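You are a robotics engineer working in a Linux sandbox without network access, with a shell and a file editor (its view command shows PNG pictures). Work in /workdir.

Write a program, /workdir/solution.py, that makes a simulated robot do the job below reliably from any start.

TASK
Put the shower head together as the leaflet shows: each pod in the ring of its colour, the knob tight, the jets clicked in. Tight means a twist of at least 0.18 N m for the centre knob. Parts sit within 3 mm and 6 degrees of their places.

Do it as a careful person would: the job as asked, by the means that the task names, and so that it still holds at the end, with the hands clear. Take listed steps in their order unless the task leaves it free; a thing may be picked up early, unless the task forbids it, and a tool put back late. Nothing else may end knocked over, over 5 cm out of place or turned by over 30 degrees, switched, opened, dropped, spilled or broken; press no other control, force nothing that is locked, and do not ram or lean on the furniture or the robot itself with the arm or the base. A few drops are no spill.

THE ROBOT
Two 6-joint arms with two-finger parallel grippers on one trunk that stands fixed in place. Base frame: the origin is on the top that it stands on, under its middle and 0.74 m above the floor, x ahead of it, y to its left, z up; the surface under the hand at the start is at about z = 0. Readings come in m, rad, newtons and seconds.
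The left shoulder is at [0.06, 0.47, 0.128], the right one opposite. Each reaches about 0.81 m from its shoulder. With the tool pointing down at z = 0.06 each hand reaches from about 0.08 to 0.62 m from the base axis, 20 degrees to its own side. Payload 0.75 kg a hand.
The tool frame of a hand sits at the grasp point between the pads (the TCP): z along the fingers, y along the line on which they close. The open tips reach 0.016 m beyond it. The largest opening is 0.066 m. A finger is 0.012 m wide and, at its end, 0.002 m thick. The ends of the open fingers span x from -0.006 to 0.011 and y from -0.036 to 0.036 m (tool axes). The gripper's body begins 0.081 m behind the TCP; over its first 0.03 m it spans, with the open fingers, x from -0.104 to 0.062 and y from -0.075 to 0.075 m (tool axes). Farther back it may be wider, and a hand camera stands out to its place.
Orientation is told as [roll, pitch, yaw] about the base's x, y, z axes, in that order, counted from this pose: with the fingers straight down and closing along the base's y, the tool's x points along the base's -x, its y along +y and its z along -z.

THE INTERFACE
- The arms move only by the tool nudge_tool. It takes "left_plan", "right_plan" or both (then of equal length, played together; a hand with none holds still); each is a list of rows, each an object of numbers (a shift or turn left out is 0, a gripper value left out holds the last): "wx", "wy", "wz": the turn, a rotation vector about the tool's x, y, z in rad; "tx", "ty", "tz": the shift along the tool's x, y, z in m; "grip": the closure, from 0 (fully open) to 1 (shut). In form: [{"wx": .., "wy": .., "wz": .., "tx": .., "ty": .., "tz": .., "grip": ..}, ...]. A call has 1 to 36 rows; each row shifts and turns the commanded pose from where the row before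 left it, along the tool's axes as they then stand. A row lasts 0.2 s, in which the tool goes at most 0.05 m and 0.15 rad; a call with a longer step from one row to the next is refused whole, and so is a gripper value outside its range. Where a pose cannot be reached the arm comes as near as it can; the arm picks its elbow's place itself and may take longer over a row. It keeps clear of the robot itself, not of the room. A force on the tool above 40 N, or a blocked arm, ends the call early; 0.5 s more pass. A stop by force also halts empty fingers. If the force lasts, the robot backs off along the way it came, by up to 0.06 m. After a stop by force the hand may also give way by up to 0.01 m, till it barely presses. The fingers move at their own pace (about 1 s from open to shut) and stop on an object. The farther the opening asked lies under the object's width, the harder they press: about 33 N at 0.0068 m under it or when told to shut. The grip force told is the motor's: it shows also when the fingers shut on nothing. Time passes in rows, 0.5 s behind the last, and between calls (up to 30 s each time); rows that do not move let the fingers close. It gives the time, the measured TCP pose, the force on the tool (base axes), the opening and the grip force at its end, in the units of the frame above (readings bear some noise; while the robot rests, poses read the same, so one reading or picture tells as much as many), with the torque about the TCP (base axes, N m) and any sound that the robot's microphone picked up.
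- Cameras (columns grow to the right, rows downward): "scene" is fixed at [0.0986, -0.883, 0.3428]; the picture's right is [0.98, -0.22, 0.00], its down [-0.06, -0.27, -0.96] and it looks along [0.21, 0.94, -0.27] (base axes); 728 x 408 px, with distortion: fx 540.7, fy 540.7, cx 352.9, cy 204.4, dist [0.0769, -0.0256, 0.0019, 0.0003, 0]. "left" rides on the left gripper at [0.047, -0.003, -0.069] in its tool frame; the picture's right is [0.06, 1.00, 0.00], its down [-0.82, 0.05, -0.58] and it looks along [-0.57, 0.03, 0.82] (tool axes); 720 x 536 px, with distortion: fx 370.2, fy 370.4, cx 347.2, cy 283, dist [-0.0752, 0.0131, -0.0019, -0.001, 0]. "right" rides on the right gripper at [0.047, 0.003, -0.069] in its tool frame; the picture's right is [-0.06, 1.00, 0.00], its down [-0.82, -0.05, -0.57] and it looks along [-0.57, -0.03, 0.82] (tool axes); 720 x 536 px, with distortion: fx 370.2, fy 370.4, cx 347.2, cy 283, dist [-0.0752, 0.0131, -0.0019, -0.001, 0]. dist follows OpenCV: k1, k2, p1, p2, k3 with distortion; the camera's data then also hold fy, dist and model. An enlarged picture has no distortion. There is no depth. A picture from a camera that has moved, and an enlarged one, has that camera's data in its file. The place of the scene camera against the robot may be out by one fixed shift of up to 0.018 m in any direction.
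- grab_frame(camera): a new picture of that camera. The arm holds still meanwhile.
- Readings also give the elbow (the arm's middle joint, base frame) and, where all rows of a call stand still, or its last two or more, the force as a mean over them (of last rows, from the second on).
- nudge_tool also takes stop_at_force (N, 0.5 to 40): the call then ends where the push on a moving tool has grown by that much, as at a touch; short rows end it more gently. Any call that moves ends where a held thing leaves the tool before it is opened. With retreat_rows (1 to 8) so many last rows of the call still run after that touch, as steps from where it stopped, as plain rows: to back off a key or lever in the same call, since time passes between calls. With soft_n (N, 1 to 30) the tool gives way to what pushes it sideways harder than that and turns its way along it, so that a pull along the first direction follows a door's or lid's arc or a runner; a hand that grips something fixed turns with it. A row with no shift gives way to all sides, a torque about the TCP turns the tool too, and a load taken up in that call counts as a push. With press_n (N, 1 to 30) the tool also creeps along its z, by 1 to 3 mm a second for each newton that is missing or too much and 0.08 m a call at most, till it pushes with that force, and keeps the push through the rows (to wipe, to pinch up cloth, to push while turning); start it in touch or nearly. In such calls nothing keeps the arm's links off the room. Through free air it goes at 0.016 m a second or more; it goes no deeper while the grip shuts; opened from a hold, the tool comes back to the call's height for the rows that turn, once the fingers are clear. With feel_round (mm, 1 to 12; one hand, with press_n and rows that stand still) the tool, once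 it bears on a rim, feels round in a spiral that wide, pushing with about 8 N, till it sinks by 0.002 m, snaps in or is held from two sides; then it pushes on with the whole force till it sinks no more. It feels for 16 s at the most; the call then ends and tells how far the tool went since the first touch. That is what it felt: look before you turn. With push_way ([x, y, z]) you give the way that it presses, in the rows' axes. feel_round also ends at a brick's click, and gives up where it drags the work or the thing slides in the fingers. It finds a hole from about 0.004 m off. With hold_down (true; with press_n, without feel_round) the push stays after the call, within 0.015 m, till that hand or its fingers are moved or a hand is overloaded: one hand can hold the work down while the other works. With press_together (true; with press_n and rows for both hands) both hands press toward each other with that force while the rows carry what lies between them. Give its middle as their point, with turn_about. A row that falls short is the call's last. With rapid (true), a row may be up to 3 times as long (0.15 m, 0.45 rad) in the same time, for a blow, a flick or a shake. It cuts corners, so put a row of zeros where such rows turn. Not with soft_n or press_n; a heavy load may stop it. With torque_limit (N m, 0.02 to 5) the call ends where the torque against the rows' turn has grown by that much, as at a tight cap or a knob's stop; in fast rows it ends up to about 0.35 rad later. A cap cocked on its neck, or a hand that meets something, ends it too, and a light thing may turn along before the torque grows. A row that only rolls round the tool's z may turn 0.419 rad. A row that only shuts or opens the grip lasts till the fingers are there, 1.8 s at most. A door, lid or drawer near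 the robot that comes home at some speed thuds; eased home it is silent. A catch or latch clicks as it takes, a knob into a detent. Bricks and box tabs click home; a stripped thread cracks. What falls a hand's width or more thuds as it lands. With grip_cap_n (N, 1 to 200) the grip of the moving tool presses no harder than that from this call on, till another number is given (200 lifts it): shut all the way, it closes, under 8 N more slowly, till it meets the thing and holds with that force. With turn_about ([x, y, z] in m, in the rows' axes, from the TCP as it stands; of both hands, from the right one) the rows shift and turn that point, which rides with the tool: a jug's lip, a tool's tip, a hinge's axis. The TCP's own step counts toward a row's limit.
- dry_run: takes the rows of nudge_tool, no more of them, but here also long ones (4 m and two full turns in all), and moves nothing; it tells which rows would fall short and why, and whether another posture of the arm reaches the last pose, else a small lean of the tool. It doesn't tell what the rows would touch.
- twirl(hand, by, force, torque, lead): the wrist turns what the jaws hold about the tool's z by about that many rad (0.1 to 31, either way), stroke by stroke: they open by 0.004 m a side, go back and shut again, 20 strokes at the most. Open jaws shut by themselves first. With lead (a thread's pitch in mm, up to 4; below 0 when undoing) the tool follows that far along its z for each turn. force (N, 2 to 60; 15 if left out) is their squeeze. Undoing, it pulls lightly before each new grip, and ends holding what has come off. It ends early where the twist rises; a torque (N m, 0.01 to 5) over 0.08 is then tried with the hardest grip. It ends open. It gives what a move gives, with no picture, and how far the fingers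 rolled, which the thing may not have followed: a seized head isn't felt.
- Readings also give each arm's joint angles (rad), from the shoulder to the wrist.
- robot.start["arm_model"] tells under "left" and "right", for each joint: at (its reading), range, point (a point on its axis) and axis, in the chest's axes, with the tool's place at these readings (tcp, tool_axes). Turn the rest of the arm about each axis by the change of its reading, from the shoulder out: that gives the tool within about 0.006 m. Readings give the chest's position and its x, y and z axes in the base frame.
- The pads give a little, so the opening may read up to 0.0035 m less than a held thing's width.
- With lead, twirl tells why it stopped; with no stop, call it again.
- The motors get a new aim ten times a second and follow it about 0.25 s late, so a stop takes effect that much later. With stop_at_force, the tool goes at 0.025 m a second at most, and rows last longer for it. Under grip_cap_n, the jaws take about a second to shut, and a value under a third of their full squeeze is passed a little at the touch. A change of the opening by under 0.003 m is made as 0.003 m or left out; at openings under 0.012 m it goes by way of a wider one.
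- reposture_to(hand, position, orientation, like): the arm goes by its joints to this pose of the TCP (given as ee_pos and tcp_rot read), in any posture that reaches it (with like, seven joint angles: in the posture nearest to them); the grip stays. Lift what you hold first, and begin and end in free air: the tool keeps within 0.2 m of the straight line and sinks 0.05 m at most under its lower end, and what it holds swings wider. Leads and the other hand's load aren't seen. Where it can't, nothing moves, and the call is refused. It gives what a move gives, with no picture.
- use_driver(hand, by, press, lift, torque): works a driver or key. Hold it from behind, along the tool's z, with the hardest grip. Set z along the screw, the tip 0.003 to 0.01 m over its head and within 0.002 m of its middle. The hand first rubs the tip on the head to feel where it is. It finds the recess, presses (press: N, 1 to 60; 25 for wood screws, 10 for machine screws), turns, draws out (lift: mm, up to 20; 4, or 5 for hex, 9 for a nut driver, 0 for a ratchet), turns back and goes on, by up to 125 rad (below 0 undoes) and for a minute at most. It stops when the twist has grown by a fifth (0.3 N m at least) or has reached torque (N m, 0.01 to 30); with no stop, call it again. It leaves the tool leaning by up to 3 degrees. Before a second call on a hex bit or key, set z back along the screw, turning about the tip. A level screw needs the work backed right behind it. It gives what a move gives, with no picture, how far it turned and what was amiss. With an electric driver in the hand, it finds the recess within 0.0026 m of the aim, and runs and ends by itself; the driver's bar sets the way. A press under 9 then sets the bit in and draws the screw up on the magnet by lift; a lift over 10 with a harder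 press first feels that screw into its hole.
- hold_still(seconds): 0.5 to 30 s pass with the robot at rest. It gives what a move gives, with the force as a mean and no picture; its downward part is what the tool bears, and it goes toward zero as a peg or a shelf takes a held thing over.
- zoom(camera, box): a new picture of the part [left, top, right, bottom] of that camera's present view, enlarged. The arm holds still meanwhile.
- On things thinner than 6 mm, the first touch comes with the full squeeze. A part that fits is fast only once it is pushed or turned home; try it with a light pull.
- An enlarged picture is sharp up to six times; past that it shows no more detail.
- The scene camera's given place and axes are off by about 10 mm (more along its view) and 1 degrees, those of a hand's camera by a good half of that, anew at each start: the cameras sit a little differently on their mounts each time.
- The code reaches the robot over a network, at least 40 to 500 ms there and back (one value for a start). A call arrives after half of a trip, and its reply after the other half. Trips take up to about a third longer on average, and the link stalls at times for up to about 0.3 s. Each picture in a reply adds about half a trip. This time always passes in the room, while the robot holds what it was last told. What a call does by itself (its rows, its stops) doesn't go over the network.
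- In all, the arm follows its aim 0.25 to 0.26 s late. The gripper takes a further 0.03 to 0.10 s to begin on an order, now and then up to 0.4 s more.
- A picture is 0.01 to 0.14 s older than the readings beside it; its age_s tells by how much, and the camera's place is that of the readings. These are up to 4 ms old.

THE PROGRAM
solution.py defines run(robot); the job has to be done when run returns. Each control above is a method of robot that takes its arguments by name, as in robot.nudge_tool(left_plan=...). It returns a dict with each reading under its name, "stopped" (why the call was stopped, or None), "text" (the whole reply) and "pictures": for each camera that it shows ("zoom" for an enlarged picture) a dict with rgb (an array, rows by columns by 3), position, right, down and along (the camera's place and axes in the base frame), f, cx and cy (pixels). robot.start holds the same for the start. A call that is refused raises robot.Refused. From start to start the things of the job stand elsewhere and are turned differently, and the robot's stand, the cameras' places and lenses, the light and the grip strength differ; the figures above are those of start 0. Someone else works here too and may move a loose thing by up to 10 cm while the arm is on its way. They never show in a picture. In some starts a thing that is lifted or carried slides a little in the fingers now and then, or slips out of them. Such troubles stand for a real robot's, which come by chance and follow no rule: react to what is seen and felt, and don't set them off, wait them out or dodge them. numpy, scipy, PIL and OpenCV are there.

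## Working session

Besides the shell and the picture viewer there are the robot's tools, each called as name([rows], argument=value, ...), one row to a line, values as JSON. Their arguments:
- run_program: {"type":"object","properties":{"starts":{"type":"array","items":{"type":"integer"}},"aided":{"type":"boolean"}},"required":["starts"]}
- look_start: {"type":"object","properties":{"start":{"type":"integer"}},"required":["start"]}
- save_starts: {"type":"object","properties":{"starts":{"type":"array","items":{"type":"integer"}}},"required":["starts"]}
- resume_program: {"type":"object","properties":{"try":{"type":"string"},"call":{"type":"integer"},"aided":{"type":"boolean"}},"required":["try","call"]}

Start 0 reads:
clock: 0.0
left_ee_pos: [0.3309, 0.1262, 0.2295]
left_tcp_rot: [0.012, 0.01, -0.002]
left_force: [-1.0, -0.6, 0.1]
left_moment: [0.01, 0.02, 0.0]
left_finger_gap: 0.066
left_gripper_force: 0.0
left_joint angles: [0.904, 0.29, 0.0, 1.18, 0.0, 1.689, 0.901]
left_elbow: [0.1481, 0.358, 0.399]
right_ee_pos: [0.3225, -0.1462, 0.2298]
right_tcp_rot: [-0.009, 0.009, 0.002]
right_force: [0.2, -1.1, 0.1]
right_moment: [-0.05, 0.0, -0.03]
right_finger_gap: 0.066
right_gripper_force: 0.0
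right_joint angles: [0.888, 0.208, 0.0, 1.295, 0.002, 1.653, 0.887]
right_elbow: [0.1359, -0.3769, 0.4088]
chest position: [-0.0001, 0.0001, 0.1279]
chest axes: [[1.0, -0.0002, 0.0], [0.0002, 1.0, 0.0], [0.0, 0.0, 1.0]]
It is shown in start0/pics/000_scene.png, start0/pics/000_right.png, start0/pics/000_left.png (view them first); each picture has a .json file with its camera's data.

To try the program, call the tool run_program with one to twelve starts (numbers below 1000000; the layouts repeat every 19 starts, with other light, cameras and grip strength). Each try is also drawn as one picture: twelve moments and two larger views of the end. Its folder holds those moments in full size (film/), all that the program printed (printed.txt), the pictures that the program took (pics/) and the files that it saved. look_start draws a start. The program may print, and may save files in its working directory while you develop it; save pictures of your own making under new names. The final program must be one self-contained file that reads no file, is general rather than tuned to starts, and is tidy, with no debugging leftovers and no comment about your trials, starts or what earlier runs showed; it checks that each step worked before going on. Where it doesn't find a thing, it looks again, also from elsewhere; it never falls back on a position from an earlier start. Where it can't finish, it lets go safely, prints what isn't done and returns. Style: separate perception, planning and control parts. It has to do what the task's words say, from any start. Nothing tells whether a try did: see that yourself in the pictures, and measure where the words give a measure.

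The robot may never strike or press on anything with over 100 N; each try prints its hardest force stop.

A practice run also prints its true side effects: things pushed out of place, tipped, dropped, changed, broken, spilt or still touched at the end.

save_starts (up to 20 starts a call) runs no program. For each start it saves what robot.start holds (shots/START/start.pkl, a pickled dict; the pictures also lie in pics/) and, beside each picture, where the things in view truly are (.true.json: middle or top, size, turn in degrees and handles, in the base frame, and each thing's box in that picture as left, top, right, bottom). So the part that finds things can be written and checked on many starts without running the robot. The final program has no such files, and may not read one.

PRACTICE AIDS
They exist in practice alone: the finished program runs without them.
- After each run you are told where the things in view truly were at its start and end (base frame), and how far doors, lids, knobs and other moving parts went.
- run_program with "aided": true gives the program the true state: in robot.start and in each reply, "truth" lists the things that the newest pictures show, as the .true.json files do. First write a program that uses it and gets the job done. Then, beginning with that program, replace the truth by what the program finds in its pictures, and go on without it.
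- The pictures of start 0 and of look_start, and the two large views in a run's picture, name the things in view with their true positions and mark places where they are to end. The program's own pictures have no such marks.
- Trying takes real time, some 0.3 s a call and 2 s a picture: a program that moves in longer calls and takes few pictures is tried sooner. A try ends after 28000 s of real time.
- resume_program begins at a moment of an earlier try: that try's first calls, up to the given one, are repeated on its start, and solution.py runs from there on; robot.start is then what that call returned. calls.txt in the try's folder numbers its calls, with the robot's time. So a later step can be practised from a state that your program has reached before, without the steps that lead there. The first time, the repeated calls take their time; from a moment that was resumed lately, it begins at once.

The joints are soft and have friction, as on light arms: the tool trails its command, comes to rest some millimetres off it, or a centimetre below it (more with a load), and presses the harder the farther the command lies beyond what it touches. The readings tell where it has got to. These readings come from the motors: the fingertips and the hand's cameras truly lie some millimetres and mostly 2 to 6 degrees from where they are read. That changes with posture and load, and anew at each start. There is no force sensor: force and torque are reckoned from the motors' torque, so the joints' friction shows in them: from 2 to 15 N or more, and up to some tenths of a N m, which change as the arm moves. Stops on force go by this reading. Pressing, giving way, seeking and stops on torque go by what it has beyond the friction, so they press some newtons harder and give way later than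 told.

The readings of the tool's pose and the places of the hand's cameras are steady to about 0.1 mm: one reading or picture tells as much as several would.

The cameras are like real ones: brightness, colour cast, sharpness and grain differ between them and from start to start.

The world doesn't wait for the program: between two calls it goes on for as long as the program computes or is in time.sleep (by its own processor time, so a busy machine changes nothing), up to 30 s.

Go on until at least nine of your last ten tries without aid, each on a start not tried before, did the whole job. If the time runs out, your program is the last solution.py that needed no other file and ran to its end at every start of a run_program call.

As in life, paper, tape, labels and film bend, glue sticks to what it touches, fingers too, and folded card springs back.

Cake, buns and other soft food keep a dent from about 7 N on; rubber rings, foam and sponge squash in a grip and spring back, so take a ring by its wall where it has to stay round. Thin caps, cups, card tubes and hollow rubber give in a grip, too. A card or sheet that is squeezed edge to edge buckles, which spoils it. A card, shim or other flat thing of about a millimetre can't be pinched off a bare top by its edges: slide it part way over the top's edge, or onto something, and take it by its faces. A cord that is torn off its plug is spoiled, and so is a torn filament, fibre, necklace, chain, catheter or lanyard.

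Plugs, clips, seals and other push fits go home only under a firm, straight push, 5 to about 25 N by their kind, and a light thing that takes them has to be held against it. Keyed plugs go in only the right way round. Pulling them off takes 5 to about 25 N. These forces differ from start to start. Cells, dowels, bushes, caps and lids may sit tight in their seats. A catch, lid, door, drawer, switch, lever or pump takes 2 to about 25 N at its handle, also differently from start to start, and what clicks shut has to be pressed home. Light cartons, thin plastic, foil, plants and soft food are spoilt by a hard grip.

```bash
cd /workdir; ls -laR . | head -50; cat start0/pics/*.json; nproc; free -g; python3 -c "import cv2, scipy, numpy; print(cv2.__version__, scipy.__version__, numpy.__version__)"; pip list 2>/dev/null | head -50
```

```text
.:
total 16
drwxr-xr-x  4 agent agent 4096 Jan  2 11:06 .
drwxr-xr-x 22 root  root  4096 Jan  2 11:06 ..
drwxr-xr-x  2 agent agent 4096 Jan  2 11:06 pics
drwxr-xr-x  3 agent agent 4096 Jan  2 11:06 start0

./pics:
total 8
drwxr-xr-x 2 agent agent 4096 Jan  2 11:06 .
drwxr-xr-x 4 agent agent 4096 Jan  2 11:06 ..

./start0:
total 12
drwxr-xr-x 3 agent agent 4096 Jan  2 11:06 .
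drwxr-xr-x 4 agent agent 4096 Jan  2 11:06 ..
drwxr-xr-x 2 agent agent 4096 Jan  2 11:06 pics

./start0/pics:
total 1404
drwxr-xr-x 2 agent agent   4096 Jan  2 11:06 .
drwxr-xr-x 3 agent agent   4096 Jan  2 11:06 ..
-rw-r--r-- 1 agent agent    276 Jan  1  1970 000_left.json
-rw-r--r-- 1 agent agent 452738 Jan  1  1970 000_left.png
-rw-r--r-- 1 agent agent    279 Jan  1  1970 000_right.json
-rw-r--r-- 1 agent agent 499133 Jan  1  1970 000_right.png
-rw-r--r-- 1 agent agent    276 Jan  1  1970 000_scene.json
-rw-r--r-- 1 agent agent 460604 Jan  1  1970 000_scene.png
{"position": [0.2831, 0.1222, 0.2985], "right": [-0.0581, 0.9982, 0.0128], "down": [0.822, 0.0406, 0.5681], "along": [0.5666, 0.0435, -0.8228], "f": 370.2, "cx": 347.2, "cy": 283.0, "fy": 370.4, "dist": [-0.0752, 0.0131, -0.0019, -0.001, 0], "model": "radial", "age_s": 0.037}{"position": [0.2748, -0.1432, 0.2995], "right": [0.0582, 0.9983, -0.0097], "down": [0.8213, -0.0423, 0.569], "along": [0.5676, -0.0411, -0.8223], "f": 370.2, "cx": 347.2, "cy": 283.0, "fy": 370.4, "dist": [-0.0752, 0.0131, -0.0019, -0.001, 0], "model": "radial", "age_s": 0.021}{"position": [0.0986, -0.883, 0.3428], "right": [0.9755, -0.2201, 0.0], "down": [-0.0599, -0.2655, -0.9622], "along": [0.2118, 0.9386, -0.2722], "f": 540.7, "cx": 352.9, "cy": 204.4, "fy": 540.7, "dist": [0.0769, -0.0256, 0.0019, 0.0003, 0], "model": "radial", "age_s": 0.027}2
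               total        used        free      shared  buff/cache   available
Mem:               3           0           3           0           0           3
Swap:              0           0           0
4.12.0 1.16.1 2.3.5
```

View /workdir/start0/pics/000_scene.png

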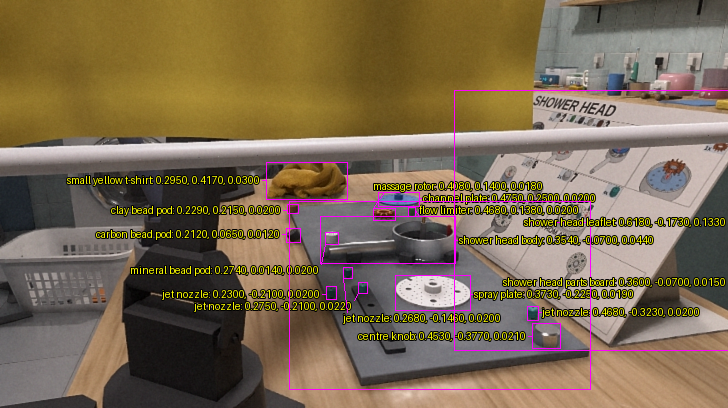

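View /workdir/start0/pics/000_right.png

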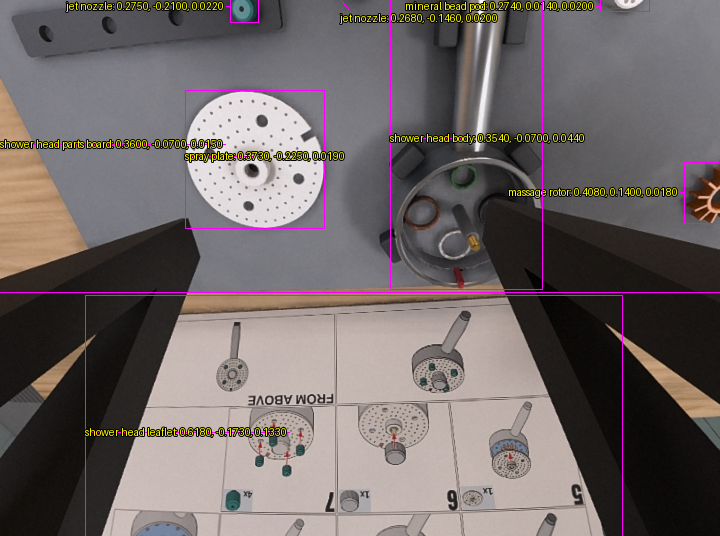

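View /workdir/start0/pics/000_left.png

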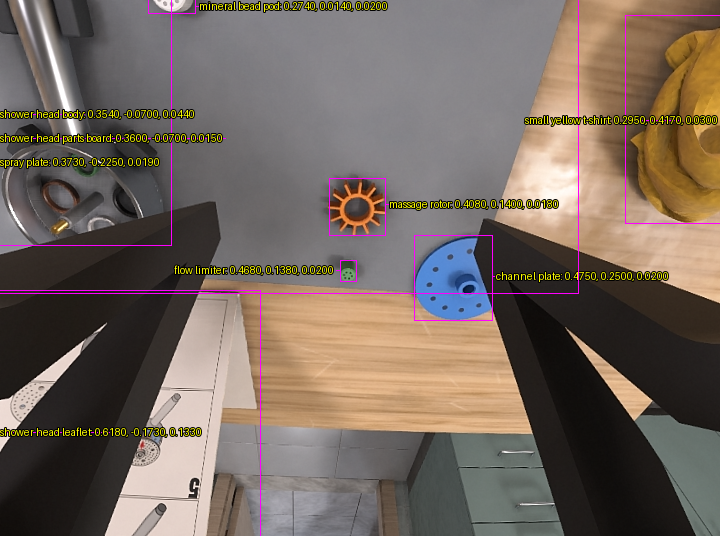

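save_starts(starts=[0,1,2,3,4,5,6,7,8,9,10,11,12,13,14,15,16,17,18])

```text
shots/0: start.pkl, pics/000_scene.true.json, pics/000_right.true.json, pics/000_left.true.json
shots/1: start.pkl, pics/000_scene.true.json, pics/000_right.true.json, pics/000_left.true.json
shots/2: start.pkl, pics/000_scene.true.json, pics/000_right.true.json, pics/000_left.true.json
shots/3: start.pkl, pics/000_scene.true.json, pics/000_right.true.json, pics/000_left.true.json
shots/4: start.pkl, pics/000_scene.true.json, pics/000_right.true.json, pics/000_left.true.json
shots/5: start.pkl, pics/000_scene.true.json, pics/000_right.true.json, pics/000_left.true.json
shots/6: start.pkl, pics/000_scene.true.json, pics/000_right.true.json, pics/000_left.true.json
shots/7: start.pkl, pics/000_scene.true.json, pics/000_right.true.json, pics/000_left.true.json
shots/8: start.pkl, pics/000_scene.true.json, pics/000_right.true.json, pics/000_left.true.json
shots/9: start.pkl, pics/000_scene.true.json, pics/000_right.true.json, pics/000_left.true.json
shots/10: start.pkl, pics/000_scene.true.json, pics/000_right.true.json, pics/000_left.true.json
shots/11: start.pkl, pics/000_scene.true.json, pics/000_right.true.json, pics/000_left.true.json
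shots/12: start.pkl, pics/000_scene.true.json, pics/000_right.true.json, pics/000_left.true.json
shots/13: start.pkl, pics/000_scene.true.json, pics/000_right.true.json, pics/000_left.true.json
shots/14: start.pkl, pics/000_scene.true.json, pics/000_right.true.json, pics/000_left.true.json
shots/15: start.pkl, pics/000_scene.true.json, pics/000_right.true.json, pics/000_left.true.json
shots/16: start.pkl, pics/000_scene.true.json, pics/000_right.true.json, pics/000_left.true.json
shots/17: start.pkl, pics/000_scene.true.json, pics/000_right.true.json, pics/000_left.true.json
shots/18: start.pkl, pics/000_scene.true.json, pics/000_right.true.json, pics/000_left.true.json
```

```bash
cd /workdir; ls shots/0 shots/0/pics; cat shots/0/pics/000_scene.true.json; echo; python3 -c "
import pickle
d=pickle.load(open('shots/0/start.pkl','rb'))
for k,v in d.items():
    if k=='pictures':
        for c,p in v.items(): print(c,{a:(b.shape if a=='rgb' else b) for a,b in p.items()})
    else: print(k,repr(v))
"
```

```text
shots/0:
pics
start.pkl

shots/0/pics:
000_left.json
000_left.png
000_left.true.json
000_right.json
000_right.png
000_right.true.json
000_scene.json
000_scene.png
000_scene.true.json
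{"time_s": 0.0, "things": [{"name": "clay bead pod", "centre": [0.229, 0.215, 0.02], "size": [0.022, 0.022, 0.016], "yaw": -23.0, "tilt": 0, "foot_top_z": [0.012, 0.028], "box": [287, 204, 298, 213]}, {"name": "mineral bead pod", "centre": [0.274, 0.014, 0.02], "size": [0.022, 0.022, 0.016], "yaw": 134.0, "tilt": 0, "foot_top_z": [0.012, 0.028], "box": [325, 232, 338, 244]}, {"name": "carbon bead pod", "centre": [0.212, 0.065, 0.012], "size": [0.022, 0.022, 0.016], "yaw": 143.0, "tilt": 32, "foot_top_z": [-0.003, 0.027], "box": [286, 228, 300, 242]}, {"name": "flow limiter", "centre": [0.468, 0.138, 0.02], "size": [0.014, 0.014, 0.016], "yaw": 24.0, "tilt": 0, "foot_top_z": [0.012, 0.028], "box": [408, 207, 415, 216]}, {"name": "channel plate", "centre": [0.475, 0.25, 0.02], "size": [0.094, 0.094, 0.016], "yaw": -6.0, "tilt": 0, "foot_top_z": [0.012, 0.028], "box": [378, 192, 419, 206]}, {"name": "massage rotor", "centre": [0.408, 0.14, 0.018], "size": [0.046, 0.046, 0.011], "yaw": 179.0, "tilt": 0, "foot_top_z": [0.012, 0.023], "box": [373, 208, 395, 220]}, {"name": "spray plate", "centre": [0.373, -0.225, 0.019], "size": [0.104, 0.104, 0.014], "yaw": 25.0, "tilt": 0, "foot_top_z": [0.012, 0.026], "box": [395, 275, 470, 310]}, {"name": "jet nozzle", "centre": [0.275, -0.21, 0.022], "size": [0.013, 0.013, 0.015], "yaw": -90.0, "tilt": 0, "foot_top_z": [0.014, 0.029], "box": [358, 282, 367, 293]}, {"name": "jet nozzle", "centre": [0.268, -0.146, 0.02], "size": [0.013, 0.013, 0.015], "yaw": -169.0, "tilt": 0, "foot_top_z": [0.012, 0.027], "box": [343, 267, 352, 278]}, {"name": "jet nozzle", "centre": [0.23, -0.21, 0.02], "size": [0.013, 0.013, 0.015], "yaw": 62.0, "tilt": 0, "foot_top_z": [0.012, 0.027], "box": [326, 286, 336, 299]}, {"name": "jet nozzle", "centre": [0.468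, -0.323, 0.02], "size": [0.013, 0.013, 0.015], "yaw": -142.0, "tilt": 0, "foot_top_z": [0.012, 0.027], "box": [527, 306, 538, 320]}, {"name": "centre knob", "centre": [0.453, -0.377, 0.021], "size": [0.03, 0.03, 0.017], "yaw": -150.0, "tilt": 0, "foot_top_z": [0.012, 0.029], "box": [532, 323, 560, 348]}, {"name": "shower head body", "centre": [0.354, -0.07, 0.044], "size": [0.104, 0.227, 0.064], "yaw": -90.0, "tilt": 0, "foot_top_z": [0.012, 0.076], "box": [320, 216, 455, 263]}, {"name": "shower head parts board", "centre": [0.36, -0.07, 0.015], "size": [0.66, 0.27, 0.03], "yaw": -90.0, "tilt": 0, "foot_top_z": [0.0, 0.03], "box": [289, 201, 590, 389]}, {"name": "shower head leaflet", "centre": [0.618, -0.173, 0.133], "size": [0.42, 0.193, 0.265], "yaw": -88.0, "tilt": 0, "foot_top_z": [0.0, 0.265], "box": [454, 90, 730, 350]}, {"name": "small yellow t-shirt", "centre": [0.295, 0.417, 0.03], "corners": [[0.39, 0.419, 0.026], [0.253, 0.513, 0.005], [0.19, 0.384, 0.005], [0.309, 0.341, 0.063]], "top_z": 0.1, "own_corners": [[0.241, 0.401, 0.001], [0.254, 0.463, 0.001], [0.277, 0.512, 0.001], [0.34, 0.399, 0.001]], "lies_open": 0.21, "neck": [0.283, 0.468, 0.033], "box": [266, 162, 347, 199]}]}
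stopped None
text 'clock: 0.0\nleft_ee_pos: [0.3309, 0.1262, 0.2295]\nleft_tcp_rot: [0.012, 0.01, -0.002]\nleft_force: [-1.0, -0.6, 0.1]\nleft_moment: [0.01, 0.02, 0.0]\nleft_finger_gap: 0.066\nleft_gripper_force: 0.0\nleft_joint angles: [0.904, 0.29, 0.0, 1.18, 0.0, 1.689, 0.901]\nleft_elbow: [0.1481, 0.358, 0.399]\nright_ee_pos: [0.3225, -0.1462, 0.2298]\nright_tcp_rot: [-0.009, 0.009, 0.002]\nright_force: [0.2, -1.1, 0.1]\nright_moment: [-0.05, 0.0, -0.03]\nright_finger_gap: 0.066\nright_gripper_force: 0.0\nright_joint angles: [0.888, 0.208, 0.0, 1.295, 0.002, 1.653, 0.887]\nright_elbow: [0.1359, -0.3769, 0.4088]\nchest position: [-0.0001, 0.0001, 0.1279]\nchest axes: [[1.0, -0.0002, 0.0], [0.0002, 1.0, 0.0], [0.0, 0.0, 1.0]]'
clock 0.0
left_ee_pos [0.3309, 0.1262, 0.2295]
left_tcp_rot [0.012, 0.01, -0.002]
left_force [-1.0, -0.6, 0.1]
left_moment [0.01, 0.02, 0.0]
left_finger_gap 0.066
left_gripper_force 0.0
left_joint angles [0.904, 0.29, 0.0, 1.18, 0.0, 1.689, 0.901]
left_elbow [0.1481, 0.358, 0.399]
right_ee_pos [0.3225, -0.1462, 0.2298]
right_tcp_rot [-0.009, 0.009, 0.002]
right_force [0.2, -1.1, 0.1]
right_moment [-0.05, 0.0, -0.03]
right_finger_gap 0.066
right_gripper_force 0.0
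right_joint angles [0.888, 0.208, 0.0, 1.295, 0.002, 1.653, 0.887]
right_elbow [0.1359, -0.3769, 0.4088]
chest position [-0.0001, 0.0001, 0.1279]
chest axes [[1.0, -0.0002, 0.0], [0.0002, 1.0, 0.0], [0.0, 0.0, 1.0]]
scene {'position': array([ 0.0986, -0.883 ,  0.3428]), 'right': array([ 0.9755, -0.2201,  0.    ]), 'down': array([-0.0599, -0.2655, -0.9622]), 'along': array([ 0.2118,  0.9386, -0.2722]), 'f': 540.7, 'cx': 352.9, 'cy': 204.4, 'fy': 540.7, 'dist': array([ 0.0769, -0.0256,  0.0019,  0.0003,  0.    ]), 'model': 'radial', 'age_s': 0.027, 'rgb': (408, 728, 3)}
right {'position': array([ 0.2748, -0.1432,  0.2995]), 'right': array([ 0.0582,  0.9983, -0.0097]), 'down': array([ 0.8213, -0.0423,  0.569 ]), 'along': array([ 0.5676, -0.0411, -0.8223]), 'f': 370.2, 'cx': 347.2, 'cy': 283.0, 'fy': 370.4, 'dist': array([-0.0752,  0.0131, -0.0019, -0.001 ,  0.    ]), 'model': 'radial', 'age_s': 0.021, 'rgb': (536, 720, 3)}
left {'position': array([0.2831, 0.1222, 0.2985]), 'right': array([-0.0581,  0.9982,  0.0128]), 'down': array([0.822 , 0.0406, 0.5681]), 'along': array([ 0.5666,  0.0435, -0.8228]), 'f': 370.2, 'cx': 347.2, 'cy': 283.0, 'fy': 370.4, 'dist': array([-0.0752,  0.0131, -0.0019, -0.001 ,  0.    ]), 'model': 'radial', 'age_s': 0.037, 'rgb': (536, 720, 3)}
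arm_model {'left': {'at': [0.90338, 0.28903, 0.0, 1.17967, 0.0007, 1.68965, 0.90129], 'range': [[-3.05433, 3.05433], [-1.81514, 1.22173], [0.0, 0.0], [0.03491, 3.10669], [-3.05433, 3.05433], [-1.8326, 2.19911], [-3.05433, 3.05433]], 'point': [[0.06, 0.47, -0.048], [0.06, 0.47, 0.0], [0.06, 0.47, 0.0], [0.1483, 0.358, 0.2706], [0.2714, 0.2017, 0.291], [0.333, 0.1236, 0.3012], [0.3319, 0.1249, 0.1964]], 'axis': [[0.0, 0.0, -1.0], [0.7854, 0.619, 0.0], [0.0, 0.0, 0.0], [0.7854, 0.619, 0.0], [-0.6158, 0.7813, -0.1018], [0.7854, 0.6189, -0.0007], [0.0109, -0.0128, 0.9999]], 'slides': [False, False, False, False, False, False, False], 'tcp': [0.3309, 0.1262, 0.1014], 'tool_axes': [[-0.9999, 0.0013, 0.0102], [0.0015, 0.9999, 0.0127], [-0.0101, 0.0128, -0.9999]]}, 'right': {'at': [0.88855, 0.20804, 0.0, 1.29434, 0.00192, 1.6523, 0.88593], 'range': [[-3.05433, 3.05433], [-1.81514, 1.22173], [0.0, 0.0], [0.03491, 3.10669], [-3.05433, 3.05433], [-1.8326, 2.19911], [-3.05433, 3.05433]], 'point': [[0.06, -0.47, -0.048], [0.06, -0.47, 0.0], [0.06, -0.47, 0.0], [0.1358, -0.3767, 0.2813], [0.2616, -0.2218, 0.2949], [0.3245, -0.1444, 0.3018], [0.3235, -0.1453, 0.197]], 'axis': [[0.0, 0.0, 1.0], [-0.7761, 0.6306, 0.0], [0.0, 0.0, 0.0], [-0.7761, 0.6306, 0.0], [0.6291, 0.7743, 0.0683], [-0.7762, 0.6305, 0.0019], [-0.0097, -0.009, -0.9999]], 'slides': [False, False, False, False, False, False, False], 'tcp': [0.3227, -0.1462, 0.102], 'tool_axes': [[-1.0, -0.0019, 0.0089], [-0.002, 1.0, -0.009], [-0.0089, -0.009, -0.9999]]}}
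```

```bash
cd /workdir; cat > /tmp/tab.py <<'E'
import json,glob
for s in range(19):
    T={}
    for c in ['scene','left','right']:
        for t in json.load(open(f'shots/{s}/pics/000_{c}.true.json'))['things']:
            k=(t['name'],tuple(t['centre']))
            T[k]=t
    print('== start',s)
    for k,t in T.items():
        print('   %-26s'%t['name'],t['centre'],t.get('size'),t.get('yaw'),t.get('tilt'),t.get('foot_top_z'))
E
python3 /tmp/tab.py | head -150
```

```text
== start 0
   clay bead pod              [0.229, 0.215, 0.02] [0.022, 0.022, 0.016] -23.0 0 [0.012, 0.028]
   mineral bead pod           [0.274, 0.014, 0.02] [0.022, 0.022, 0.016] 134.0 0 [0.012, 0.028]
   carbon bead pod            [0.212, 0.065, 0.012] [0.022, 0.022, 0.016] 143.0 32 [-0.003, 0.027]
   flow limiter               [0.468, 0.138, 0.02] [0.014, 0.014, 0.016] 24.0 0 [0.012, 0.028]
   channel plate              [0.475, 0.25, 0.02] [0.094, 0.094, 0.016] -6.0 0 [0.012, 0.028]
   massage rotor              [0.408, 0.14, 0.018] [0.046, 0.046, 0.011] 179.0 0 [0.012, 0.023]
   spray plate                [0.373, -0.225, 0.019] [0.104, 0.104, 0.014] 25.0 0 [0.012, 0.026]
   jet nozzle                 [0.275, -0.21, 0.022] [0.013, 0.013, 0.015] -90.0 0 [0.014, 0.029]
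   jet nozzle                 [0.268, -0.146, 0.02] [0.013, 0.013, 0.015] -169.0 0 [0.012, 0.027]
   jet nozzle                 [0.23, -0.21, 0.02] [0.013, 0.013, 0.015] 62.0 0 [0.012, 0.027]
   jet nozzle                 [0.468, -0.323, 0.02] [0.013, 0.013, 0.015] -142.0 0 [0.012, 0.027]
   centre knob                [0.453, -0.377, 0.021] [0.03, 0.03, 0.017] -150.0 0 [0.012, 0.029]
   shower head body           [0.354, -0.07, 0.044] [0.104, 0.227, 0.064] -90.0 0 [0.012, 0.076]
   shower head parts board    [0.36, -0.07, 0.015] [0.66, 0.27, 0.03] -90.0 0 [0.0, 0.03]
   shower head leaflet        [0.618, -0.173, 0.133] [0.42, 0.193, 0.265] -88.0 0 [0.0, 0.265]
   small yellow t-shirt       [0.295, 0.417, 0.03] None None None None
== start 1
   clay bead pod              [0.229, 0.204, 0.02] [0.022, 0.022, 0.016] 124.0 0 [0.012, 0.028]
   mineral bead pod           [0.192, 0.089, 0.008] [0.022, 0.022, 0.016] 20.0 180 [0.0, 0.016]
   carbon bead pod            [0.191, 0.161, 0.008] [0.022, 0.022, 0.016] -8.0 0 [0.0, 0.016]
   flow limiter               [0.412, -0.185, 0.02] [0.014, 0.014, 0.016] -135.0 0 [0.012, 0.028]
   channel plate              [0.382, 0.218, 0.02] [0.094, 0.094, 0.016] -54.0 0 [0.012, 0.028]
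   massage rotor              [0.326, 0.032, 0.018] [0.046, 0.046, 0.011] -173.0 0 [0.012, 0.023]
   spray plate                [0.367, -0.28, 0.019] [0.104, 0.104, 0.014] 153.0 0 [0.012, 0.026]
   jet nozzle                 [0.325, 0.111, 0.02] [0.013, 0.013, 0.015] 97.0 0 [0.012, 0.027]
   jet nozzle                 [0.272, -0.166, 0.02] [0.013, 0.013, 0.015] -58.0 0 [0.012, 0.027]
   jet nozzle                 [0.275, -0.3, 0.022] [0.013, 0.013, 0.015] -90.0 0 [0.014, 0.029]
   jet nozzle                 [0.275, -0.345, 0.022] [0.013, 0.013, 0.015] -90.0 0 [0.014, 0.029]
   centre knob                [0.337, -0.387, 0.021] [0.03, 0.03, 0.017] -13.0 0 [0.012, 0.029]
   small yellow t-shirt       [0.295, 0.417, 0.03] None None None None
   shower head body           [0.354, -0.07, 0.044] [0.104, 0.227, 0.064] -90.0 0 [0.012, 0.076]
   shower head parts board    [0.36, -0.07, 0.015] [0.66, 0.27, 0.03] -90.0 0 [0.0, 0.03]
== start 2
   clay bead pod              [0.228, 0.08, 0.02] [0.022, 0.022, 0.016] 59.0 0 [0.012, 0.028]
   mineral bead pod           [0.192, -0.174, 0.008] [0.022, 0.022, 0.016] 28.0 0 [0.0, 0.016]
   carbon bead pod            [0.188, 0.226, 0.008] [0.022, 0.022, 0.016] -128.0 0 [0.0, 0.016]
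   flow limiter               [0.459, 0.031, 0.02] [0.014, 0.014, 0.016] 66.0 0 [0.012, 0.028]
   channel plate              [0.429, 0.267, 0.019] [0.094, 0.094, 0.016] 103.0 13 [-0.002, 0.039]
   massage rotor              [0.4, 0.129, 0.018] [0.046, 0.046, 0.011] -132.0 0 [0.012, 0.023]
   spray plate                [0.361, -0.24, 0.019] [0.104, 0.104, 0.014] 161.0 0 [0.012, 0.026]
   jet nozzle                 [0.275, -0.21, 0.022] [0.013, 0.013, 0.015] -90.0 0 [0.014, 0.029]
   jet nozzle                 [0.24, -0.395, 0.02] [0.013, 0.013, 0.015] 162.0 0 [0.012, 0.027]
   jet nozzle                 [0.188, -0.22, 0.008] [0.013, 0.013, 0.015] 42.0 0 [0.0, 0.015]
   jet nozzle                 [0.314, -0.331, 0.02] [0.013, 0.013, 0.015] -169.0 0 [0.012, 0.027]
   centre knob                [0.474, -0.388, 0.021] [0.03, 0.03, 0.017] 101.0 0 [0.012, 0.029]
   shower head body           [0.354, -0.07, 0.044] [0.104, 0.227, 0.064] -90.0 0 [0.012, 0.076]
   shower head parts board    [0.36, -0.07, 0.015] [0.66, 0.27, 0.03] -90.0 0 [0.0, 0.03]
   shower head leaflet        [0.613, -0.143, 0.133] [0.42, 0.193, 0.265] -91.0 0 [0.0, 0.265]
   small yellow t-shirt       [0.295, 0.417, 0.03] None None None None
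== start 3
   clay bead pod              [0.271, 0.093, 0.02] [0.022, 0.022, 0.016] -173.0 0 [0.012, 0.028]
   mineral bead pod           [0.199, 0.294, 0.008] [0.022, 0.022, 0.016] 173.0 0 [0.0, 0.016]
   carbon bead pod            [0.198, 0.253, 0.008] [0.022, 0.022, 0.016] 152.0 0 [0.0, 0.016]
   flow limiter               [0.326, 0.058, 0.02] [0.014, 0.014, 0.016] -75.0 0 [0.012, 0.028]
   channel plate              [0.295, 0.235, 0.02] [0.094, 0.094, 0.016] 5.0 0 [0.012, 0.028]
   massage rotor              [0.467, 0.183, 0.018] [0.046, 0.046, 0.011] 30.0 0 [0.012, 0.023]
   spray plate                [0.405, -0.175, 0.019] [0.104, 0.104, 0.014] -90.0 0 [0.012, 0.026]
   jet nozzle                 [0.316, 0.093, 0.02] [0.013, 0.013, 0.015] -90.0 0 [0.012, 0.027]
   jet nozzle                 [0.271, -0.126, 0.02] [0.013, 0.013, 0.015] 73.0 0 [0.012, 0.027]
   jet nozzle                 [0.21, -0.159, 0.006] [0.013, 0.013, 0.015] -90.0 90 [-0.003, 0.015]
   jet nozzle                 [0.306, -0.246, 0.02] [0.013, 0.013, 0.015] 6.0 0 [0.012, 0.027]
   centre knob                [0.344, -0.317, 0.021] [0.03, 0.03, 0.017] -58.0 0 [0.012, 0.029]
   shower head body           [0.354, -0.02, 0.044] [0.104, 0.227, 0.064] -90.0 0 [0.012, 0.076]
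   shower head parts board    [0.36, -0.02, 0.015] [0.66, 0.27, 0.03] -90.0 0 [0.0, 0.03]
   shower head leaflet        [0.617, -0.031, 0.133] [0.42, 0.193, 0.265] -90.0 0 [0.0, 0.265]
   small yellow t-shirt       [0.295, 0.467, 0.03] None None None None
== start 4
   clay bead pod              [0.193, 0.195, 0.008] [0.022, 0.022, 0.016] 27.0 0 [0.0, 0.016]
   mineral bead pod           [0.192, 0.119, 0.008] [0.022, 0.022, 0.016] 72.0 0 [0.0, 0.016]
   carbon bead pod            [0.246, 0.259, 0.02] [0.022, 0.022, 0.016] 95.0 0 [0.012, 0.028]
   flow limiter               [0.313, 0.106, 0.02] [0.014, 0.014, 0.016] 176.0 0 [0.012, 0.028]
   channel plate              [0.342, 0.25, 0.02] [0.094, 0.094, 0.016] -33.0 0 [0.012, 0.028]
   massage rotor              [0.374, 0.067, 0.018] [0.046, 0.046, 0.011] -113.0 0 [0.012, 0.023]
   spray plate                [0.365, -0.228, 0.019] [0.104, 0.104, 0.014] -156.0 0 [0.012, 0.026]
   jet nozzle                 [0.483, 0.032, 0.02] [0.013, 0.013, 0.015] 93.0 0 [0.012, 0.027]
   jet nozzle                 [0.241, -0.16, 0.02] [0.013, 0.013, 0.015] -123.0 0 [0.012, 0.027]
   jet nozzle                 [0.233, -0.227, 0.02] [0.013, 0.013, 0.015] 0.0 0 [0.012, 0.027]
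   jet nozzle                 [0.307, -0.319, 0.02] [0.013, 0.013, 0.015] 107.0 0 [0.012, 0.027]
   centre knob                [0.479, -0.333, 0.021] [0.03, 0.03, 0.017] -62.0 0 [0.012, 0.029]
   shower head body           [0.354, -0.07, 0.044] [0.104, 0.227, 0.064] -90.0 0 [0.012, 0.076]
   shower head parts board    [0.36, -0.07, 0.015] [0.66, 0.27, 0.03] -90.0 0 [0.0, 0.03]
   shower head leaflet        [0.631, -0.079, 0.133] [0.42, 0.193, 0.265] -89.0 0 [0.0, 0.265]
   small yellow t-shirt       [0.295, 0.417, 0.03] None None None None
== start 5
   clay bead pod              [0.199, 0.219, 0.011] [0.022, 0.022, 0.016] 93.0 90 [-0.002, 0.024]
   mineral bead pod           [0.204, 0.055, 0.008] [0.022, 0.022, 0.016] -172.0 0 [0.0, 0.016]
   carbon bead pod            [0.191, 0.118, 0.008] [0.022, 0.022, 0.016] -13.0 0 [0.0, 0.016]
   flow limiter               [0.349, -0.147, 0.02] [0.014, 0.014, 0.016] 105.0 0 [0.012, 0.028]
   channel plate              [0.379, 0.169, 0.02] [0.094, 0.094, 0.016] 158.0 0 [0.012, 0.028]
   massage rotor              [0.417, 0.051, 0.018] [0.046, 0.046, 0.011] 85.0 0 [0.012, 0.023]
   spray plate                [0.426, -0.238, 0.019] [0.104, 0.104, 0.014] 116.0 0 [0.012, 0.026]
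   jet nozzle                 [0.383, -0.142, 0.02] [0.013, 0.013, 0.015] 94.0 0 [0.012, 0.027]
   jet nozzle                 [0.189, -0.233, 0.008] [0.013, 0.013, 0.015] -154.0 0 [0.0, 0.015]
   jet nozzle                 [0.206, -0.192, 0.008] [0.013, 0.013, 0.015] -91.0 0 [0.0, 0.015]
   jet nozzle                 [0.325, -0.346, 0.02] [0.013, 0.013, 0.015] -69.0 0 [0.012, 0.027]
   centre knob                [0.453, -0.344, 0.021] [0.03, 0.03, 0.017] 27.0 0 [0.012, 0.029]
   shower head body           [0.354, -0.07, 0.044] [0.104, 0.227, 0.064] -90.0 0 [0.012, 0.076]
   shower head parts board    [0.36, -0.07, 0.015] [0.66, 0.27, 0.03] -90.0 0 [0.0, 0.03]
   shower head leaflet        [0.614, -0.049, 0.133] [0.42, 0.193, 0.265] -88.0 0 [0.0, 0.265]
   small yellow t-shirt       [0.295, 0.417, 0.03] None None None None
== start 6
   clay bead pod              [0.174, 0.204, 0.008] [0.022, 0.022, 0.016] 120.0 0 [0.0, 0.016]
   mineral bead pod           [0.2, 0.224, 0.008] [0.022, 0.022, 0.016] 167.0 180 [0.0, 0.016]
   carbon bead pod            [0.228, 0.075, 0.02] [0.022, 0.022, 0.016] 21.0 0 [0.012, 0.028]
   flow limiter               [0.277, 0.102, 0.02] [0.014, 0.014, 0.016] -138.0 0 [0.012, 0.028]
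   channel plate              [0.358, 0.19, 0.02] [0.094, 0.094, 0.016] -11.0 0 [0.012, 0.028]
   massage rotor              [0.474, 0.055, 0.018] [0.046, 0.046, 0.011] -166.0 0 [0.012, 0.023]
   spray plate                [0.428, -0.197, 0.019] [0.104, 0.104, 0.014] -80.0 0 [0.012, 0.026]
   jet nozzle                 [0.266, -0.377, 0.02] [0.013, 0.013, 0.015] -60.0 0 [0.012, 0.027]
   jet nozzle                 [0.243, -0.232, 0.02] [0.013, 0.013, 0.015] -158.0 0 [0.012, 0.027]
   jet nozzle                 [0.422, -0.381, 0.02] [0.013, 0.013, 0.015] -88.0 0 [0.012, 0.027]
   centre knob                [0.47, -0.367, 0.021] [0.03, 0.03, 0.017] 70.0 0 [0.012, 0.029]
   shower head body           [0.354, -0.07, 0.044] [0.104, 0.227, 0.064] -90.0 0 [0.012, 0.076]
   shower head parts board    [0.36, -0.07, 0.015] [0.66, 0.27, 0.03] -90.0 0 [0.0, 0.03]
   small yellow t-shirt       [0.295, 0.417, 0.03] None None None None
   shower head leaflet        [0.634, -0.027, 0.133] [0.42, 0.193, 0.265] -91.0 0 [0.0, 0.265]
== start 7
   clay bead pod              [0.189, 0.162, 0.008] [0.022, 0.022, 0.016] -167.0 0 [0.0, 0.016]
   mineral bead pod           [0.248, 0.242, 0.02] [0.022, 0.022, 0.016] -99.0 0 [0.012, 0.028]
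   carbon bead pod            [0.236, 0.198, 0.02] [0.022, 0.022, 0.016] -117.0 0 [0.012, 0.028]
   flow limiter               [0.377, 0.028, 0.02] [0.014, 0.014, 0.016] 0.0 0 [0.012, 0.028]
   channel plate              [0.34, 0.214, 0.02] [0.094, 0.094, 0.016] -90.0 0 [0.012, 0.028]
   massage rotor              [0.482, 0.052, 0.018] [0.046, 0.046, 0.011] 177.0 0 [0.012, 0.023]
   spray plate                [0.356, -0.281, 0.019] [0.104, 0.104, 0.014] 129.0 0 [0.012, 0.026]
   jet nozzle                 [0.321, 0.118, 0.02] [0.013, 0.013, 0.015] -119.0 0 [0.012, 0.027]
   jet nozzle                 [0.257, -0.173, 0.02] [0.013, 0.013, 0.015] 60.0 0 [0.012, 0.027]
   jet nozzle                 [0.212, -0.407, 0.008] [0.013, 0.013, 0.015] -93.0 0 [0.0, 0.015]
   jet nozzle                 [0.455, -0.38, 0.02] [0.013, 0.013, 0.015] -119.0 0 [0.012, 0.027]
   centre knob                [0.403, -0.391, 0.021] [0.03, 0.03, 0.017] -96.0 0 [0.012, 0.029]
   shower head body           [0.354, -0.07, 0.044] [0.104, 0.227, 0.064] -90.0 0 [0.012, 0.076]
   shower head parts board    [0.36, -0.07, 0.015] [0.66, 0.27, 0.03] -90.0 0 [0.0, 0.03]
   shower head leaflet        [0.63, -0.05, 0.133] [0.42, 0.193, 0.265] -89.0 0 [0.0, 0.265]
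   hand towel                 [0.116, -0.659, 0.433] None None None None
== start 8
   clay bead pod              [0.275, 0.155, 0.02] [0.022, 0.022, 0.016] -90.0 0 [0.012, 0.028]
   mineral bead pod           [0.209, 0.193, 0.008] [0.022, 0.022, 0.016] -61.0 0 [0.0, 0.016]
   carbon bead pod            [0.181, 0.083, 0.008] [0.022, 0.022, 0.016] -146.0 0 [0.0, 0.016]
   flow limiter               [0.391, 0.038, 0.02] [0.014, 0.014, 0.016] -164.0 0 [0.012, 0.028]
   channel plate              [0.286, 0.243, 0.02] [0.094, 0.094, 0.016] -91.0 0 [0.012, 0.028]
   massage rotor              [0.332, 0.081, 0.018] [0.046, 0.046, 0.011] 117.0 0 [0.012, 0.023]
   spray plate                [0.429, -0.217, 0.019] [0.104, 0.104, 0.014] 162.0 0 [0.012, 0.026]
   jet nozzle                 [0.307, -0.156, 0.02] [0.013, 0.013, 0.015] -135.0 0 [0.012, 0.027]
   jet nozzle                 [0.198, -0.392, 0.008] [0.013, 0.013, 0.015] -71.0 0 [0.0, 0.015]
   jet nozzle                 [0.208, -0.186, 0.008] [0.013, 0.013, 0.015] -124.0 0 [0.0, 0.015]
   jet nozzle                 [0.361, -0.337, 0.02] [0.013, 0.013, 0.015] -29.0 0 [0.012, 0.027]
   centre knob                [0.467, -0.332, 0.021] [0.03, 0.03, 0.017] 53.0 0 [0.012, 0.029]
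   shower head body           [0.354, -0.07, 0.044] [0.104, 0.227, 0.064] -90.0 0 [0.012, 0.076]
   shower head parts board    [0.36, -0.07, 0.015] [0.66, 0.27, 0.03] -90.0 0 [0.0, 0.03]
   shower head leaflet        [0.613, -0.158, 0.133] [0.42, 0.193, 0.265] -91.0 0 [0.0, 0.265]Traceback (most recent call last):
  File "/tmp/tab.py", line 10, in <module>
    print('   %-26s'%t['name'],t['centre'],t.get('size'),t.get('yaw'),t.get('tilt'),t.get('foot_top_z'))
    ~~~~~^^^^^^^^^^^^^^^^^^^^^^^^^^^^^^^^^^^^^^^^^^^^^^^^^^^^^^^^^^^^^^^^^^^^^^^^^^^^^^^^^^^^^^^^^^^^^^^
BrokenPipeError: [Errno 32] Broken pipe
```

```bash
cd /workdir; mkdir -p v; python3 -c "
import cv2,numpy as np
for g in range(0,19,5):
    rows=[]
    for s in range(g,min(g+5,19)):
        ims=[cv2.imread(f'shots/{s}/pics/000_{c}.png') for c in ['scene','right','left']]
        ims=[cv2.resize(i,(int(i.shape[1]*380/i.shape[0]),380),interpolation=cv2.INTER_AREA) for i in ims]
        r=np.hstack(ims); cv2.putText(r,str(s),(10,30),0,1,(0,0,255),2); rows.append(r)
    w=max(r.shape[1] for r in rows)
    rows=[np.pad(r,((0,0),(0,w-r.shape[1]),(0,0))) for r in rows]
    cv2.imwrite(f'v/m{g}.jpg',np.vstack(rows))
"
```

```text
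(no output)
```

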